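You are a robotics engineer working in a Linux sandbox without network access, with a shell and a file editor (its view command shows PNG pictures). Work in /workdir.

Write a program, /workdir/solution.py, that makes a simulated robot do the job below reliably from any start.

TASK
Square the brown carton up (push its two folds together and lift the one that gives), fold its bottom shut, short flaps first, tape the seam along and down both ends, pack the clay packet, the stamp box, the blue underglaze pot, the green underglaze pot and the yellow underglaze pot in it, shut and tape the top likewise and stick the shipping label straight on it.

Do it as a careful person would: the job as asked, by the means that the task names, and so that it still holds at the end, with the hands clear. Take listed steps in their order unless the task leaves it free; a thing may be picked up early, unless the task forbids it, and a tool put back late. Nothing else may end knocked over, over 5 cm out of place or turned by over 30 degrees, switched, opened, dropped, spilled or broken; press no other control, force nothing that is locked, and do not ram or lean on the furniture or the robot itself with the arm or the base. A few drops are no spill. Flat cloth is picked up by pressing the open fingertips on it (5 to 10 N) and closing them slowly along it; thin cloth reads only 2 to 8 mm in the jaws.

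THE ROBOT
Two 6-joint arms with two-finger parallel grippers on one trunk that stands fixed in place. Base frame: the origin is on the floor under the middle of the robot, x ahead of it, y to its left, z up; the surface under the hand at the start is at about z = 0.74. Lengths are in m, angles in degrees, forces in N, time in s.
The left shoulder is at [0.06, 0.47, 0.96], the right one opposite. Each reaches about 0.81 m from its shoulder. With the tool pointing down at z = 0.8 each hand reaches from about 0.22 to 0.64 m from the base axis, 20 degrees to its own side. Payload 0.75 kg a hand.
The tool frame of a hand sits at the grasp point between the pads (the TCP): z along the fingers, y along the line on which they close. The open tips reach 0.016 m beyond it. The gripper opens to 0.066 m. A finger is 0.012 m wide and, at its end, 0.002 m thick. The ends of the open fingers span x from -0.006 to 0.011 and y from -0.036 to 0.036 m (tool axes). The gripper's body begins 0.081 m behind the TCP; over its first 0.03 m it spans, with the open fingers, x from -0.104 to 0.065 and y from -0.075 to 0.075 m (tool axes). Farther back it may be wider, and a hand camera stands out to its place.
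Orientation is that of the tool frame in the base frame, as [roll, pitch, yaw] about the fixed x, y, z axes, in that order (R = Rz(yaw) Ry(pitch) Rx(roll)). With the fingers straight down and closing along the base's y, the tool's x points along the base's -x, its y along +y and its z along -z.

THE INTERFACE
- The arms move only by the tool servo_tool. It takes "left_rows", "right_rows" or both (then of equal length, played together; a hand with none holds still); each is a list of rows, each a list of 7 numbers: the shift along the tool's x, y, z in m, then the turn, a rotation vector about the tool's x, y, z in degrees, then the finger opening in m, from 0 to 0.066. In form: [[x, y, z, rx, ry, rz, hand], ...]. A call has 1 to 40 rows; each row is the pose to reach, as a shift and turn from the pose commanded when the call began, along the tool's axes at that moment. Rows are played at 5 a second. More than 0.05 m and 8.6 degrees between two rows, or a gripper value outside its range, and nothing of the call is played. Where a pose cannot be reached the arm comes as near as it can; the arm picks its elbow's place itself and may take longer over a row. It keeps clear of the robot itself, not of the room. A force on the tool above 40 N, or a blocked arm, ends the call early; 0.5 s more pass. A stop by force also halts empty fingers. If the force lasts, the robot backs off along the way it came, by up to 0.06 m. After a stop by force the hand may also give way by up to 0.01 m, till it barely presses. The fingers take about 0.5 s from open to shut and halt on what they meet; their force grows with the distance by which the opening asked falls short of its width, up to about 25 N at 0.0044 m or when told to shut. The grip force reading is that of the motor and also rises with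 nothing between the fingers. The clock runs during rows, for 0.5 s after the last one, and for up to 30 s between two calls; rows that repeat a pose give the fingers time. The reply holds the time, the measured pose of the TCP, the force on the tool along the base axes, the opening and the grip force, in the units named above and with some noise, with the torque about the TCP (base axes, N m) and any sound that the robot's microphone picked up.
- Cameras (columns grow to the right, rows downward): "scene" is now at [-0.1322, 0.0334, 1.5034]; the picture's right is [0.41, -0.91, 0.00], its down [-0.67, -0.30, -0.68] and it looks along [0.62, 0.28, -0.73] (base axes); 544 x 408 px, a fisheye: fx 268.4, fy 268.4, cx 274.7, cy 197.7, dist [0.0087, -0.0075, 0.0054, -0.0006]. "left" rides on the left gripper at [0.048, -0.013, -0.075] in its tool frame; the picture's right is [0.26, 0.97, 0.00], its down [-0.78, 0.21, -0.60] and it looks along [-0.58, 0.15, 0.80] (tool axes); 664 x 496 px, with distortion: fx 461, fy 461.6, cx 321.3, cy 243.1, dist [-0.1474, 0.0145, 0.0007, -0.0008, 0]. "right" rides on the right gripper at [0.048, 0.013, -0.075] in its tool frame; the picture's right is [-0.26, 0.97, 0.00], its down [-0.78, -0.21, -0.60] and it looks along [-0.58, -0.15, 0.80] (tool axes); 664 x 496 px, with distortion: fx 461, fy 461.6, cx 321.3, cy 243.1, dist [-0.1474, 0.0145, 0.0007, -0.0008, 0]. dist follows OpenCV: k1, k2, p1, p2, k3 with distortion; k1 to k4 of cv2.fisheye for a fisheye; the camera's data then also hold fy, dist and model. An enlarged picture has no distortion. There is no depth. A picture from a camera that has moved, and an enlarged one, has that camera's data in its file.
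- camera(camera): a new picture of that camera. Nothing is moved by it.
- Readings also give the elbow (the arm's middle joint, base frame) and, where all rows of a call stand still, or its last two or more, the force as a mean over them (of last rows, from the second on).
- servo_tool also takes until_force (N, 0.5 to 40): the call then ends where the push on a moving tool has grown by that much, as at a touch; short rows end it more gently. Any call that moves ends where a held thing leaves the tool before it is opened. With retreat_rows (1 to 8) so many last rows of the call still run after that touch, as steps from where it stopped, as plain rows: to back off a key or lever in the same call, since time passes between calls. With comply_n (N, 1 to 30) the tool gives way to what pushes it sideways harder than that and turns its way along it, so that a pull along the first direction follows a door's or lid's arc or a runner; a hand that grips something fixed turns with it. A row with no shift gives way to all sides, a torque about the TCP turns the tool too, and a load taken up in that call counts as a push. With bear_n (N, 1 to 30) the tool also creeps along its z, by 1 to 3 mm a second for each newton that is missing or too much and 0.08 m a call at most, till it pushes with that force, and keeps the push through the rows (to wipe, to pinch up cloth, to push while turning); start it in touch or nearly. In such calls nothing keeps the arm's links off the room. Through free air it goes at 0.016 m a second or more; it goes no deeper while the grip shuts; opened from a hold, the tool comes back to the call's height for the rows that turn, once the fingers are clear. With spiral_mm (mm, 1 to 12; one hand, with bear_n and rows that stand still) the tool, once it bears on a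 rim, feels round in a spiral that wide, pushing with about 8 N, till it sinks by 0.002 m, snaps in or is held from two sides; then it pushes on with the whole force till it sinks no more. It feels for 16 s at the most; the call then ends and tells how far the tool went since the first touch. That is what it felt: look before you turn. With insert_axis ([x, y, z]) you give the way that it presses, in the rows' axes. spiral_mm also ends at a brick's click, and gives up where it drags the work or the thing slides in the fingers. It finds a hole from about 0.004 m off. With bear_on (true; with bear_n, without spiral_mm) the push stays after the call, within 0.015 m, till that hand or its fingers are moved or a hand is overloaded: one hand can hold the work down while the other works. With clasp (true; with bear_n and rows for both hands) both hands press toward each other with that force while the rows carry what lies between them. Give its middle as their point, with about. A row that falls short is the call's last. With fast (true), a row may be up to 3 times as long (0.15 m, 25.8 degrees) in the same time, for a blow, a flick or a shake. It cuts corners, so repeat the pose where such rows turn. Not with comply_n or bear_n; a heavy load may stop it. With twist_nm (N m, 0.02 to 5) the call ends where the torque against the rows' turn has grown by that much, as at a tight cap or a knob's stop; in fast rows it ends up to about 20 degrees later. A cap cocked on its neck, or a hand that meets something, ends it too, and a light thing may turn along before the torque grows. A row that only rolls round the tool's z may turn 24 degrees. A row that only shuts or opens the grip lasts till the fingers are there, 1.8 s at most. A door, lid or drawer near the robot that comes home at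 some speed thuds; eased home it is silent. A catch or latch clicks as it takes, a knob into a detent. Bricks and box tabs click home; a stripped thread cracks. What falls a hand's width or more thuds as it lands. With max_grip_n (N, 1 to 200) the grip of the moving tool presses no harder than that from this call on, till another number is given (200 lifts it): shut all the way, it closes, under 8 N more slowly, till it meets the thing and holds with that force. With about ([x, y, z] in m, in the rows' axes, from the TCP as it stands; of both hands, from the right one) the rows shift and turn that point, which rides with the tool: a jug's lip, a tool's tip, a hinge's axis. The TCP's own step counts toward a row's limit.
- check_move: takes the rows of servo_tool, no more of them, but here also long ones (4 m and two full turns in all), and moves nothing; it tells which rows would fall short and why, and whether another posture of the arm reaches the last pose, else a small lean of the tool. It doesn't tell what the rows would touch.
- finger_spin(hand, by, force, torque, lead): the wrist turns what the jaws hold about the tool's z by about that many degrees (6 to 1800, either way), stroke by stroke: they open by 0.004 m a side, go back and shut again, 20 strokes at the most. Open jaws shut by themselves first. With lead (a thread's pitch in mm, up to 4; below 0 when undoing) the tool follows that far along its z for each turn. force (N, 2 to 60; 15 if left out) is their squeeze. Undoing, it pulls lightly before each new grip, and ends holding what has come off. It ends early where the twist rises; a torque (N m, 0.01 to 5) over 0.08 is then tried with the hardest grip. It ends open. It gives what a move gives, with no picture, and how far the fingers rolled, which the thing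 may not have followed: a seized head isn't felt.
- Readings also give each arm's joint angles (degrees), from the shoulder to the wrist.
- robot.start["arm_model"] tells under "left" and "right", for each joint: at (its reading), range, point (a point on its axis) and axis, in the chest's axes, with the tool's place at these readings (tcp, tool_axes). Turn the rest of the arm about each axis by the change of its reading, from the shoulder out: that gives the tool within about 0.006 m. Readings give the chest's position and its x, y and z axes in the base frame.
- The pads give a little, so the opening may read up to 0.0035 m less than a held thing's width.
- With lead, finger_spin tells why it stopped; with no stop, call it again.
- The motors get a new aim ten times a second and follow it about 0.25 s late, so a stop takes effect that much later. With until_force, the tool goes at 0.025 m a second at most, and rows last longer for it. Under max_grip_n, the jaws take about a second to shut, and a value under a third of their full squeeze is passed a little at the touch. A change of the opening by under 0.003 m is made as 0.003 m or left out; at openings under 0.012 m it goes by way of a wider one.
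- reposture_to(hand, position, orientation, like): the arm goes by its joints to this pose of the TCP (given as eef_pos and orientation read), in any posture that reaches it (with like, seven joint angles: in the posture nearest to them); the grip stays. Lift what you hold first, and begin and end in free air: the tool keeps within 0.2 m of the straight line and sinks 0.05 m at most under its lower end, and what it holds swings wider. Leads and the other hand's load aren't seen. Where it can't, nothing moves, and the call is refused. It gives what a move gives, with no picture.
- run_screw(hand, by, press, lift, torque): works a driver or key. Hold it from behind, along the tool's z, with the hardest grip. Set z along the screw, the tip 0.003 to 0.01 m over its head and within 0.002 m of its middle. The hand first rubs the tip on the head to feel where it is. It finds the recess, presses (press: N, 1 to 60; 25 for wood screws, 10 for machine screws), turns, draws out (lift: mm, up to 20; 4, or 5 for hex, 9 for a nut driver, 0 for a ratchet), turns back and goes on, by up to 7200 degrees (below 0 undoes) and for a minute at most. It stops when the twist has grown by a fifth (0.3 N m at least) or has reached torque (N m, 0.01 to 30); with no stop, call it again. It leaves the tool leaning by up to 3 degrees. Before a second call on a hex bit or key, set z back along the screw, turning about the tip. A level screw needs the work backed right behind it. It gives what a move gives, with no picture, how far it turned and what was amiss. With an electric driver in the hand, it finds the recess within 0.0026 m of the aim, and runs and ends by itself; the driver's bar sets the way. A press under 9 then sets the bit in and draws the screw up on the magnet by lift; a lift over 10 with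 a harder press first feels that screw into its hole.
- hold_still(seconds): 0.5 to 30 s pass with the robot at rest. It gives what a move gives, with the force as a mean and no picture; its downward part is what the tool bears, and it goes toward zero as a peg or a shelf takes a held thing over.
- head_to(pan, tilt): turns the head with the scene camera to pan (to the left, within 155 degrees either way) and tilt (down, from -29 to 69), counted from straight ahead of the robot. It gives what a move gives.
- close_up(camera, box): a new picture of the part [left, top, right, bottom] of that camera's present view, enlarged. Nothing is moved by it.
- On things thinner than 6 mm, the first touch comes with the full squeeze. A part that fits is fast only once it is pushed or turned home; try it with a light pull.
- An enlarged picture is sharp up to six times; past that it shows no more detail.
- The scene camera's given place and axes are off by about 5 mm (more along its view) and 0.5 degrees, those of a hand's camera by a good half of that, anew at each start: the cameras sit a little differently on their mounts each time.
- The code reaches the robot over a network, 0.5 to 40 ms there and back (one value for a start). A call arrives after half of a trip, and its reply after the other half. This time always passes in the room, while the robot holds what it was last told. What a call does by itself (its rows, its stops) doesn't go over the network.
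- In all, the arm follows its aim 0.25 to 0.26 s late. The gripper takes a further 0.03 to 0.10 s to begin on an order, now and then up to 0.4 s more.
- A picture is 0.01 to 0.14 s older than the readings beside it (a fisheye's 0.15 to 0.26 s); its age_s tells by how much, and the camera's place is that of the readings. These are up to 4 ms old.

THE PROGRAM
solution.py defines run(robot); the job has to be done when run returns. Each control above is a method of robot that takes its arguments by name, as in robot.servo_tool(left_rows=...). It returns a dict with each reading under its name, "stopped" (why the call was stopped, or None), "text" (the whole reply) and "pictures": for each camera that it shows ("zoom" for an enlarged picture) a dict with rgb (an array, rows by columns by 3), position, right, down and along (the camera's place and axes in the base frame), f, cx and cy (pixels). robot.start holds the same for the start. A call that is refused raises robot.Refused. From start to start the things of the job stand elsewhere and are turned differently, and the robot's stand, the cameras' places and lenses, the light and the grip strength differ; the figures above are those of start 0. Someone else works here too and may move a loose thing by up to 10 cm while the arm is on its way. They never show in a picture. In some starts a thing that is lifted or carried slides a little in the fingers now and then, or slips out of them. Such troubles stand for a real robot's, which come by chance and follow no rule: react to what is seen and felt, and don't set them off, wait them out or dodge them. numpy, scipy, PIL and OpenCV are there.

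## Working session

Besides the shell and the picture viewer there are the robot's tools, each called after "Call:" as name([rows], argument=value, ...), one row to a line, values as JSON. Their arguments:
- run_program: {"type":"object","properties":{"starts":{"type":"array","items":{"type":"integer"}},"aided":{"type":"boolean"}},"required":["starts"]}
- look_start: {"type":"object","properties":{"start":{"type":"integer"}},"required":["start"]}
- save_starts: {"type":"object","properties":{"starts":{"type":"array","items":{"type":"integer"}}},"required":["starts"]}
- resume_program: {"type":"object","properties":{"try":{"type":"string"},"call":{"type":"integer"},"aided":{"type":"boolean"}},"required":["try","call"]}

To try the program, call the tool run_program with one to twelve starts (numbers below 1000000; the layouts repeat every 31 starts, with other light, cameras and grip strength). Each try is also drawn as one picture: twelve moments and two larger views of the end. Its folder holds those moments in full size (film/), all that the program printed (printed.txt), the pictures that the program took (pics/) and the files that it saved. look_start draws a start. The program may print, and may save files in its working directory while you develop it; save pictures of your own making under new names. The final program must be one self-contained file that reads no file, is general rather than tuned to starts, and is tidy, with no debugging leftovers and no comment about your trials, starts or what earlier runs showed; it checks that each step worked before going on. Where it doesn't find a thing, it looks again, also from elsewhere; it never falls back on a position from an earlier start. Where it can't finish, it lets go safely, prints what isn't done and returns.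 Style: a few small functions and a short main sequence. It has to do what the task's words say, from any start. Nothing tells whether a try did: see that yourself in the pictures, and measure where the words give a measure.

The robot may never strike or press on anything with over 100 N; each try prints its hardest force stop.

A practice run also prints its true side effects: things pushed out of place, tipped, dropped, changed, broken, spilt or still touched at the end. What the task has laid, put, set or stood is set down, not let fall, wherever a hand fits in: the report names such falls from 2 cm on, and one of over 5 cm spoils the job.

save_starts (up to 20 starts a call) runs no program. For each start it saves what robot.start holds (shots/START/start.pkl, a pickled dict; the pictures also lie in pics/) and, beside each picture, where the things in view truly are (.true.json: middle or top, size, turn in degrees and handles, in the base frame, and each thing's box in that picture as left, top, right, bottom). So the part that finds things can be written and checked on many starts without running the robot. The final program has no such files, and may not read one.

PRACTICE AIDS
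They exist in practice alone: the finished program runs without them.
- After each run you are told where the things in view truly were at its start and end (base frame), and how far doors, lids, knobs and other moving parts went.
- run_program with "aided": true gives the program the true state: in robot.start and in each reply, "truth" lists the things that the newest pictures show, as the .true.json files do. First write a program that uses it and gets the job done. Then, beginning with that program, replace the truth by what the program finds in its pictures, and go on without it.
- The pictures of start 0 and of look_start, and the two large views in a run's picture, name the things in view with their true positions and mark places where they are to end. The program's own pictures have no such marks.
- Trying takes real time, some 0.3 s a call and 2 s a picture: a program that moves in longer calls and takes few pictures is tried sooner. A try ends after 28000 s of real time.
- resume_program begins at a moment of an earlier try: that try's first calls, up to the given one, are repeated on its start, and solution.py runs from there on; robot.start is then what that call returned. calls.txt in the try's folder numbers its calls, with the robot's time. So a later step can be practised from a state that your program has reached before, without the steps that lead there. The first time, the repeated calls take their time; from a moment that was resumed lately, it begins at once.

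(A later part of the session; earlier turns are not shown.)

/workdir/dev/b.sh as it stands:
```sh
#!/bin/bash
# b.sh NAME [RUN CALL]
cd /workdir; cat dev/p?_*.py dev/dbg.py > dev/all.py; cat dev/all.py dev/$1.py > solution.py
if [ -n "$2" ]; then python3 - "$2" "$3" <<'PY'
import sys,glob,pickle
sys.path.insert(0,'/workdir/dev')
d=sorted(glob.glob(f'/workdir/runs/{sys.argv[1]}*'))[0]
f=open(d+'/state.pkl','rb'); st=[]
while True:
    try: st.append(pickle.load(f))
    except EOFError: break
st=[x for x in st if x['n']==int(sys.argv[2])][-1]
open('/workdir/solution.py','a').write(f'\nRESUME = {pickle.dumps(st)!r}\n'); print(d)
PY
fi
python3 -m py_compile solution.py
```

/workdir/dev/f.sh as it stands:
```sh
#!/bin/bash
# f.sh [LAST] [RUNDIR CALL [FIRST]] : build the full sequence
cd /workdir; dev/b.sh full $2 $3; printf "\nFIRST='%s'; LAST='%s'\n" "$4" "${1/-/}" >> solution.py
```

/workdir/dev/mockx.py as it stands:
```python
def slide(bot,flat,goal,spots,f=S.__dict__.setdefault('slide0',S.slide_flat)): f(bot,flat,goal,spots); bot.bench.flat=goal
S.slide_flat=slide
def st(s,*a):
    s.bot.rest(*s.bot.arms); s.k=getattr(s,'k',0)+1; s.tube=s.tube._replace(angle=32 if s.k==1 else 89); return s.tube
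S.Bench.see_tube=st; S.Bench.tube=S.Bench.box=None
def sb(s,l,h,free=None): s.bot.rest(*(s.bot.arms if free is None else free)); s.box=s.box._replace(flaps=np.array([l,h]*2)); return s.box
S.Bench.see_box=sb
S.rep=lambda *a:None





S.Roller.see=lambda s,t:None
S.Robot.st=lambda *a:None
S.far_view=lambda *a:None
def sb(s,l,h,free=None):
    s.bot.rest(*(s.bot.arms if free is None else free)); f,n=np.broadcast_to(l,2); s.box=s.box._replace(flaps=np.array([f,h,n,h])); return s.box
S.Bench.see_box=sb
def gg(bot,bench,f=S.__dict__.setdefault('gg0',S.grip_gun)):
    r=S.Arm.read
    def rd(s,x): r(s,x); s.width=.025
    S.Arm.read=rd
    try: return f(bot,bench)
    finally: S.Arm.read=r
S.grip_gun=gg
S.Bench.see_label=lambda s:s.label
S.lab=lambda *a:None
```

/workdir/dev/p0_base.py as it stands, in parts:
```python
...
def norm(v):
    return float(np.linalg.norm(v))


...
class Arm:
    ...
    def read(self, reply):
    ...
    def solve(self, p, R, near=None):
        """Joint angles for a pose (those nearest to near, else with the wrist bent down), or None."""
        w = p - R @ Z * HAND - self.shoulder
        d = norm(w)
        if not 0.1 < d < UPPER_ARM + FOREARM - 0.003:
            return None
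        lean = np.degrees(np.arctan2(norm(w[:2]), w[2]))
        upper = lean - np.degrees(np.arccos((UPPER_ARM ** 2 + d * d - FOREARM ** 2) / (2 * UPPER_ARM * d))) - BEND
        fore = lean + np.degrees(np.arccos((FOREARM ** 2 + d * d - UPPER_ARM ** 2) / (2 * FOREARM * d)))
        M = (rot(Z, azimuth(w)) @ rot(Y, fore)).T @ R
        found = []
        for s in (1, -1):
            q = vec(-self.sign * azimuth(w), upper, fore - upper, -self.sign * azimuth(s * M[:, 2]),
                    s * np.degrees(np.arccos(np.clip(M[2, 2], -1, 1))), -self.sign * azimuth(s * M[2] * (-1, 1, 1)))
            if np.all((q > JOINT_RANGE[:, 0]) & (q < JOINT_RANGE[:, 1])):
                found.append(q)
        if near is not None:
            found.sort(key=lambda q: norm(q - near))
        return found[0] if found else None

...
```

```bash
cd /workdir && python3 - <<'E'
def sub(f,a,b,n=1):
    s=open(f).read(); assert a in s,(f,a); open(f,'w').write(s.replace(a,b))
sub('dev/p0_base.py','''        if near is not None:
            found.sort(key=lambda q: norm(q - near))
        return found[0] if found else None''','''        return min(found, key=lambda q: abs(q[3]) > 120 if near is None else norm(q - near), default=None)''')
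sub('dev/p0_base.py',"else with the wrist bent down)","else with the wrist bent down unless that twists the forearm)")
E
cat > dev/k.sh <<'E'
#!/bin/bash
cd /workdir; python3 dev/mock.py $1 2>&1 | sed 's/! wrist right min q5 1[0-9] step [23][0-9] \[[^]]*\]//g; s/  */ /g' | cut -c1-${W:-260} | awk '{ if (NF>2) print; else ok=ok" "$1":"$2 } END {print "ok" ok}'
E
dev/f.sh - && dev/k.sh all
```

```text
0 784s ! jump 187 left 16 33,15,123,-59,-58,-168 33,15,123,121,58,6 ! wrist left min q5 58 step 180 [('turn_over', 1055)] 
1 783s ! jump 192 left 16 35,13,127,-57,-58,-171 35,13,127,123,58,3 ! wrist left min q5 58 step 180 [('turn_over', 1055)] 
2 784s ! jump 185 left 16 35,13,127,-57,-58,-171 35,13,127,123,58,3 ! wrist left min q5 58 step 180 [('turn_over', 1055)] 
3 771s ! jump 181 left 16 35,13,127,-57,-58,-171 35,13,127,123,58,3 ! wrist left min q5 58 step 180 [('turn_over', 1055)] 
4 778s ! jump 185 left 16 35,13,127,-57,-58,-171 35,13,127,123,58,3 ! wrist left min q5 58 step 180 [('turn_over', 1055)] 
5 761s ! jump 181 left 16 35,13,127,-57,-58,-171 35,13,127,123,58,3 ! wrist left min q5 58 step 180 [('turn_over', 1055)] 
6 762s ! jump 178 left 16 35,13,127,-57,-58,-171 35,13,127,123,58,3 ! wrist left min q5 58 step 180 [('turn_over', 1055)] 
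7 748s ! jump 178 left 16 35,13,127,-57,-58,-171 35,13,127,123,58,3 ! wrist left min q5 58 step 180 [('turn_over', 1055)] 
8 762s ! jump 179 left 16 35,13,127,-57,-58,-171 35,13,127,123,58,3 ! wrist left min q5 58 step 180 [('turn_over', 1055)] 
9 788s ! jump 191 left 16 35,13,127,-57,-58,-171 35,13,127,123,58,3 ! wrist left min q5 58 step 180 [('turn_over', 1055)] 
10 741s ! jump 178 left 16 35,13,127,-57,-58,-171 35,13,127,123,58,3 ! wrist left min q5 58 step 180 [('turn_over', 1055)] 
11 772s ! jump 181 left 16 35,13,127,-57,-58,-171 35,13,127,123,58,3 ! wrist left min q5 58 step 180 [('turn_over', 1055)] 
12 812s ! jump 200 left 16 32,15,122,-60,-58,-168 32,15,122,120,58,6 ! wrist left min q5 58 step 180 [('turn_over', 1055)] ! wrist left min q5 13 step 32 [('stick_label', 1612)]
13 759s ! jump 178 left 16 35,13,127,-57,-58,-171 35,13,127,123,58,3 ! wrist left min q5 58 step 180 [('turn_over', 1055)] 
14 767s ! jump 181 left 16 35,13,127,-57,-58,-171 35,13,127,123,58,3 ! wrist left min q5 58 step 180 [('turn_over', 1055)] 
15 765s ! jump 179 left 16 35,13,127,-57,-58,-171 35,13,127,123,58,3 ! wrist left min q5 58 step 180 [('turn_over', 1055)] 
16 761s ! jump 179 left 16 35,13,127,-57,-58,-171 35,13,127,123,58,3 ! wrist left min q5 58 step 180 [('turn_over', 1055)] 
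17 777s ! jump 179 left 16 35,13,127,-57,-58,-171 35,13,127,123,58,3 ! wrist left min q5 58 step 180 [('turn_over', 1055)] 
18 813s ! jump 200 left 16 35,13,127,-57,-58,-171 35,13,127,123,58,3 ! wrist left min q5 58 step 180 [('turn_over', 1055)] 
19 767s ! jump 179 left 16 35,13,127,-57,-58,-171 35,13,127,123,58,3 ! wrist left min q5 58 step 180 [('turn_over', 1055)] ! jump 355 left 6 51,22,105,-160,17,-93 50,22,106,0,-17,103 ! wrist left min q5 17 step 197 [('stick_label', 1612)]
20 784s ! jump 191 left 16 35,13,127,-57,-58,-171 35,13,127,123,58,3 ! wrist left min q5 58 step 180 [('turn_over', 1055)] 
21 802s ! jump 194 left 16 35,13,127,-57,-58,-171 35,13,127,123,58,3 ! wrist left min q5 58 step 180 [('turn_over', 1055)] 
22 747s ! jump 179 left 16 35,13,127,-57,-58,-171 35,13,127,123,58,3 ! wrist left min q5 58 step 180 [('turn_over', 1055)] 
23 769s ! jump 181 left 16 35,13,127,-57,-58,-171 35,13,127,123,58,3 ! wrist left min q5 58 step 180 [('turn_over', 1055)] 
24 758s ! jump 179 left 16 35,13,127,-57,-58,-171 35,13,127,123,58,3 ! wrist left min q5 58 step 180 [('turn_over', 1055)] 
25 766s ! jump 178 left 16 35,13,127,-57,-58,-171 35,13,127,123,58,3 ! wrist left min q5 58 step 180 [('turn_over', 1055)] 
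26 757s ! jump 178 left 16 35,13,127,-57,-58,-171 35,13,127,123,58,3 ! wrist left min q5 58 step 180 [('turn_over', 1055)] 
27 765s ! jump 179 left 16 35,13,127,-57,-58,-171 35,13,127,123,58,3 ! wrist left min q5 58 step 180 [('turn_over', 1055)] 
28 783s ! jump 191 left 16 35,13,127,-57,-58,-171 35,13,127,123,58,3 ! wrist left min q5 58 step 180 [('turn_over', 1055)] 
29 747s ! jump 178 left 16 35,13,127,-57,-58,-171 35,13,127,123,58,3 ! wrist left min q5 58 step 180 [('turn_over', 1055)] 
30 757s ! jump 178 left 16 35,13,127,-57,-58,-171 35,13,127,123,58,3 ! wrist left min q5 58 step 180 [('turn_over', 1055)] 
ok
```

```bash
cd /workdir; ls; ls dev; wc -l dev/p?_*.py; cat dev/p0_base.py
```

```text
__pycache__
dev
pics
runs
shots
solution.py
start0
tmp
all.py
b.sh
dbg.py
e1.py
e10.py
e11.py
e12.py
e13.py
e14.py
e15.py
e16.py
e17.py
e18.py
e19.py
e2.py
e20.py
e21.py
e22.py
e23.py
e3.py
e4.py
e5.py
e6.py
e7.py
e8.py
e9.py
f.sh
full.py
gunlib.py
k.sh
l.sh
lib.py
m.py
mock.py
mockx.py
old
p0_base.py
p1_sight.py
p2_flat.py
p2_moves.py
p3_flaps.py
p4_tape.py
p5_items.py
p6_label.py
x10.py
x10_ok.py
  351 dev/p0_base.py
  459 dev/p1_sight.py
  158 dev/p2_flat.py
   92 dev/p2_moves.py
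  154 dev/p3_flaps.py
  160 dev/p4_tape.py
  204 dev/p5_items.py
   35 dev/p6_label.py
 1613 total
from collections import namedtuple
from functools import partial
from itertools import chain, product

import cv2
import numpy as np
from scipy.optimize import least_squares
from scipy.spatial.transform import Rotation

TABLE = 0.74
X, Y, Z = np.eye(3)
ZERO = np.zeros(3)


class Failure(Exception):
    """A step did not work."""


class Dropped(Failure):
    """What a hand carried has slipped out of it."""


# ---------------------------------------------------------------- geometry

def vec(*values):
    return np.array(values, float)


def norm(v):
    return float(np.linalg.norm(v))


def unit(v):
    return np.asarray(v, float) / norm(v)


def cos(degrees):
    return np.cos(np.radians(degrees))


def sin(degrees):
    return np.sin(np.radians(degrees))


def wrap(degrees, period=360):
    return (degrees + period / 2) % period - period / 2


def heading(degrees):
    return X * cos(degrees) + Y * sin(degrees)


def azimuth(v):
    return float(np.degrees(np.arctan2(v[1], v[0])))


def level(p, z=0.0):
    return vec(p[0], p[1], z)


def turned(rotvec):
    return Rotation.from_rotvec(rotvec, degrees=True).as_matrix()


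def rot(axis, degrees):
    return turned(unit(axis) * degrees)


def rotvec(R):
    return Rotation.from_matrix(R).as_rotvec(degrees=True)


def frame(z, y=None, x=None):
    """Tool axes with the fingers along z, and y or x as near as can be to the one given."""
    z = unit(z)
    y = unit(np.cross(z, x) if y is None else y - np.dot(y, z) * z)
    return np.column_stack([np.cross(y, z), y, z])


def sloped(direction, degrees):
    """A level direction, tipped down."""
    return direction * cos(degrees) - Z * sin(degrees)


DOWN = frame(-Z, Y)


# ---------------------------------------------------------------- arms

UPPER_ARM, FOREARM, HAND, BEND = 0.3058, 0.3, 0.1997, 11.27
TIP, OPEN, REACH = 0.016, 0.066, 0.58
JOINT_RANGE = np.array([[-172, 172], [-100, 68], [5, 175], [-172, 172], [-102, 124], [-172, 172]])
STIFFNESS = vec(75, 230, 160, 100, 170, 12)
FRICTION = vec(0.25, 0.5, 0.38, 0.14, 0.12, 0.38)
SAG = vec(0, 0.4, 0.1, 0, 0, 0)

# A waypoint: place, axes, opening, and the force that the hand is to exert. None keeps what was.
Way = namedtuple('Way', 'p R grip push', defaults=(None,) * 4)


class Arm:
    """The readings, the aim and the kinematics of one arm."""

    def __init__(self, side, reply):
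        self.side, self.sign = side, 1 if side == 'left' else -1
        self.shoulder = vec(0.06, 0.47 * self.sign, 0.96)
        self.hold(0, ZERO, ZERO)
        self.read(reply)
        self.aim_here(min(self.width, OPEN))

    def read(self, reply):
        key = self.side + '_'
        if key + 'eef_pos' in reply:
            self.p = np.array(reply[key + 'eef_pos'])
            self.R = Rotation.from_euler('xyz', reply[key + 'orientation'], degrees=True).as_matrix()
            self.force = np.array(reply[key + 'contact_force'])
            self.width = reply[key + 'width']
            self.q = np.array(reply[key + 'joint angles'])[[0, 1, 3, 4, 5, 6]]

    def hold(self, weight, middle, lever):
        """The weight in the hand, its middle and the point that pushes (tool axes)."""
        self.weight, self.middle, self.lever = weight, middle, lever

    def aim_here(self, grip):
        self.goal = Way(self.p, self.R, grip, ZERO)
        self.command = (self.p, self.R)
        self.goal_q, self.slack = self.q, np.zeros(6)

    def chain(self, q):
        """The tool's place and axes, the joints' axes and a point on each."""
        base = rot(Z, -self.sign * q[0])
        elbow = self.shoulder + base @ rot(Y, q[1] + BEND) @ Z * UPPER_ARM
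        fore = base @ rot(Y, q[1] + q[2])
        wrist = elbow + fore @ Z * FOREARM
        roll = fore @ rot(Z, -self.sign * q[3])
        R = roll @ rot(Y, q[4]) @ rot(Z, -self.sign * q[5])
        axes = [-self.sign * Z, base @ Y, base @ Y, -self.sign * fore @ Z, roll @ Y, -self.sign * R @ Z]
        return wrist + R @ Z * HAND, R, np.array(axes), np.array([self.shoulder] * 2 + [elbow] + [wrist] * 3)

    def solve(self, p, R, near=None):
        """Joint angles for a pose (those nearest to near, else with the wrist bent down unless that twists the forearm), or None."""
        w = p - R @ Z * HAND - self.shoulder
        d = norm(w)
        if not 0.1 < d < UPPER_ARM + FOREARM - 0.003:
            return None
        lean = np.degrees(np.arctan2(norm(w[:2]), w[2]))
        upper = lean - np.degrees(np.arccos((UPPER_ARM ** 2 + d * d - FOREARM ** 2) / (2 * UPPER_ARM * d))) - BEND
        fore = lean + np.degrees(np.arccos((FOREARM ** 2 + d * d - UPPER_ARM ** 2) / (2 * FOREARM * d)))
        M = (rot(Z, azimuth(w)) @ rot(Y, fore)).T @ R
        found = []
        for s in (1, -1):
            q = vec(-self.sign * azimuth(w), upper, fore - upper, -self.sign * azimuth(s * M[:, 2]),
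                    s * np.degrees(np.arccos(np.clip(M[2, 2], -1, 1))), -self.sign * azimuth(s * M[2] * (-1, 1, 1)))
            if np.all((q > JOINT_RANGE[:, 0]) & (q < JOINT_RANGE[:, 1])):
                found.append(q)
        return min(found, key=lambda q: abs(q[3]) > 120 if near is None else norm(q - near), default=None)

    def compensate(self, way):
        """The pose to command so that the soft joints come to rest at way and exert its push."""
        q = self.solve(way.p, way.R, self.goal_q)
        if q is None:
            return way.p, way.R
        self.slack = np.clip(self.slack + (q - self.goal_q) * 4, -FRICTION, FRICTION)
        self.goal_q = q
        _, _, axes, points = self.chain(q)
        torque = sum(np.sum(axes * np.cross(way.p + way.R @ at - points, force), axis=1)
                     for at, force in ((self.lever, way.push), (self.middle, Z * self.weight)))
        return self.chain(q + self.slack - SAG + np.degrees(torque / STIFFNESS))[:2]

    def trim(self, gain=0.8):
        """Take what the free arm misses its goal by as an offset of the command."""
        p, R = self.command
        self.command = (p + gain * (self.p - self.goal.p), turned(gain * rotvec(self.R @ self.goal.R.T)) @ R)

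    def tip(self):
        return self.p + self.R @ Z * TIP

    def reaches(self, way):
        """Whether the arm gets there at ease, with its wrist bent down."""
        if not 0.2 < norm(way.p - way.R @ Z * HAND - self.shoulder) < 0.594:
            return False
        q = self.solve(way.p, way.R)
        return q is not None and q[1] < 66.5 and 15 < q[4] < 118 and abs(q[5]) < 150

    def touch(self, point, R, grip=None, push=None):
        """The waypoint with the fingertips at point; the hand leans from R as far as its reach needs."""
        axis = np.cross(R @ Z, point - self.shoulder)
        for lean in range(45):
            leant = rot(axis, lean) @ R
            wrist = point - leant @ Z * (HAND + TIP) - self.shoulder
            if norm(wrist) < REACH + min(0, 0.15 * (wrist[2] + 0.03)):
                break
        return Way(point - leant @ Z * TIP, leant, grip, push)


def between(a, b, t):
    return Way(a.p + (b.p - a.p) * t, turned(rotvec(b.R @ a.R.T) * t) @ a.R, b.grip, a.push + (b.push - a.push) * t)


def at_tip(point, R, grip=None, push=None, across=0.0):
    """The waypoint that puts the fingertips (or the point across from their middle) at point."""
    return Way(point - R @ vec(0, across, TIP), R, grip, push)


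class Robot:
    """Both arms and the cameras."""

    def __init__(self, api):
        self.api = api
        self.left, self.right = Arm('left', api.start), Arm('right', api.start)
        self.arms = (self.left, self.right)
        self.scene, self.correction, self.heard = None, None, []

    def call(self, name, **arguments):
        reply = getattr(self.api, name)(**arguments)
        for arm in self.arms:
            arm.read(reply)
        self.heard += [sound for line in reply['text'].splitlines() if line.startswith('heard:') for sound in line[6:].replace(',', ' ').split()]
        return reply

    def move(self, paths, speed=0.08, turn=30, **options):
        """Play {arm: waypoints} together, waypoint by waypoint. False if the arms were stopped."""
        paths = {arm: [path] if isinstance(path, Way) else list(path) for arm, path in paths.items()}
        steps, last = [], {arm: arm.goal for arm in paths}
        for i in range(max(map(len, paths.values()))):
            ends = {arm: Way(*(old if new is None else new for new, old in zip(path[min(i, len(path) - 1)], last[arm])))
                    for arm, path in paths.items()}
            seconds = max(max(norm(ends[a].p - last[a].p) / speed, norm(rotvec(ends[a].R @ last[a].R.T)) / turn,
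                              norm(ends[a].push - last[a].push) / 15) for a in paths)
            count = max(1, int(np.ceil(seconds * 5 - 1e-6)))
            steps += [{a: between(last[a], ends[a], (k + 1) / count) for a in paths} for k in range(count)]
            last = ends
        while steps:
            part, steps = steps[:34], steps[34:]
            stopped = self.play(part, options)
            if stopped and 'held thing' not in stopped:
                return False
            if stopped and any(arm.weight and arm.side in stopped for arm in paths):
                raise Dropped('a thing slipped out of the hand')
            if stopped:
                steps = part[np.argmin([sum(norm(step[arm].p - arm.p) for arm in paths) for step in part]) + 1:] + steps
        return True

    def play(self, steps, options):
        tracks = {arm: [(*arm.compensate(step[arm]), step[arm].grip) for step in steps] for arm in steps[0]}
        gap = max(max(norm(t[0][0] - a.command[0]) / 0.045, norm(rotvec(t[0][1] @ a.command[1].T)) / 8)
                  for a, t in tracks.items())
        rows = {}
        for arm, track in tracks.items():
            p0, R0 = arm.command
            first = [(*between(Way(p0, R0, 0, ZERO), Way(*track[0][:2], 0, ZERO), k / np.ceil(gap))[:2], track[0][2])
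                     for k in range(1, int(np.ceil(gap)))]
            rows[arm.side + '_rows'] = [[*map(float, R0.T @ (p - p0)), *map(float, rotvec(R0.T @ R)), float(grip)]
                                        for p, R, grip in first + track]
        reply = self.call('servo_tool', **rows, **options)
        for arm, track in tracks.items():
            arm.goal, arm.command = steps[-1][arm], track[-1][:2]
            if reply['stopped']:
                arm.aim_here(arm.goal.grip)
        return reply['stopped']

    def fly(self, paths, speed=0.17, turn=36):
        """A move through free air."""
        if not self.move(paths, speed, turn):
            raise Failure('an arm met something on its way')
        for arm in paths:
            arm.trim()

    def swing(self, goals, speed=0.17):
        """Go to {arm: waypoint} by the joints."""
        goals = {arm: arm.touch(way.p + way.R @ Z * TIP, *way[1:]) if arm.solve(way.p, way.R) is None else way for arm, way in goals.items()}
        ends = {arm: arm.solve(way.p, way.R) for arm, way in goals.items()}
        if any(q is None for q in ends.values()):
            raise Failure('a pose is out of reach')
        poses = {arm: [arm.chain(arm.goal_q + (q - arm.goal_q) * t)[:2] for t in np.linspace(0, 1, 201)]
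                 for arm, q in ends.items()}
        pace = np.max([[max(norm(b[0] - a[0]) / speed, norm(rotvec(b[1] @ a[1].T)) / 36) for a, b in zip(ps, ps[1:])]
                       for ps in poses.values()], axis=0).cumsum()
        marks = np.searchsorted(pace, np.linspace(0, pace[-1], int(pace[-1] * 5.5) + 2)[1:] - 1e-9) + 1
        self.fly({arm: [Way(*ps[k], goals[arm].grip, goals[arm].push) for k in marks] for arm, ps in poses.items()},
                 speed * 1.1, 39)

    def look(self, pan=-8, tilt=52):
        """Turn the head, and check its camera on the base plate."""
        self.call('head_to', pan=pan, tilt=tilt)
        picture = self.call('camera', camera='scene')['pictures']['scene']
        self.correction = calibration(picture)
        self.scene = corrected(picture, *self.correction)

    def picture(self, arm):
        return corrected(self.call('camera', camera=arm.side)['pictures'][arm.side], gains=self.correction[2])

    def zoom(self, point, radius):
        """An enlarged picture from the head's camera of what lies within radius of point."""
        u, v = project(self.scene, point)[0]
        half = radius / norm(point - self.scene['position']) * self.scene['f']
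        height, width = self.scene['rgb'].shape[:2]
        box = [max(0, u - half), max(0, v - half), min(width - 1, u + half), min(height - 1, v + half)]
        return corrected(self.call('close_up', camera='scene', box=[int(b) for b in box])['pictures']['zoom'], *self.correction)

    def rest(self, *arms):
        """Take these arms up and out of the way."""
        goals = {arm: Way(vec(0.3, 0.47 * arm.sign, 1.08), DOWN, OPEN, ZERO) for arm in arms}
        if all(norm(arm.goal.p - way.p) < 0.001 for arm, way in goals.items()):
            return
        low = [arm for arm in arms if arm.goal.p[2] < 1.0]
        if low:
            self.fly({arm: arm.touch(level(arm.tip(), min(1.02, arm.p[2] + 0.12)), arm.goal.R, None, ZERO) for arm in low})
        self.swing(goals)

    def find(self, name, finder, point, radius, free=()):
        """What finder makes of a picture round point; failing that, with the free arms away and the head turned."""
        for attempt in range(3):
            if attempt:
                if free:
                    self.rest(*free)
                self.look(-8 + 12 * (-1) ** attempt, 52 + 2 * attempt)
            found = finder(self.zoom(point, radius + 0.05 * attempt))
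            if found:
                return found
        raise Failure(f'the {name} is not to be seen')


# ---------------------------------------------------------------- cameras

def lens(picture):
    matrix = np.array([[picture['f'], 0, picture['cx']], [0, picture.get('fy', picture['f']), picture['cy']], [0, 0, 1]])
    axes = np.array([picture['right'], picture['down'], picture['along']], float)
    return matrix, np.array(picture.get('dist', np.zeros(5)), float), axes


def project(picture, points):
    matrix, dist, axes = lens(picture)
    q = (np.reshape(points, (-1, 3)) - picture['position']) @ axes.T
    flat = q[:, :2] / np.maximum(q[:, 2:], 1e-3)
    if picture.get('model') == 'fisheye':
        return cv2.fisheye.distortPoints(flat[:, None], matrix, dist)[:, 0]
    r2 = np.minimum(np.sum(flat ** 2, axis=1, keepdims=True), 2)
    return flat * (1 + dist[0] * r2 + dist[1] * r2 ** 2) * matrix.diagonal()[:2] + matrix[:2, 2]


def rays(picture, pixels):
    matrix, dist, axes = lens(picture)
    undistort = cv2.fisheye.undistortPoints if picture.get('model') == 'fisheye' else cv2.undistortPoints
    flat = undistort(np.array(pixels, float).reshape(-1, 1, 2), matrix, dist)[:, 0]
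    return flat @ axes[:2] + axes[2]


def on_level(picture, pixels, z):
    d = rays(picture, pixels)
    return picture['position'] + d * ((z - picture['position'][2]) / d[:, 2:])
```

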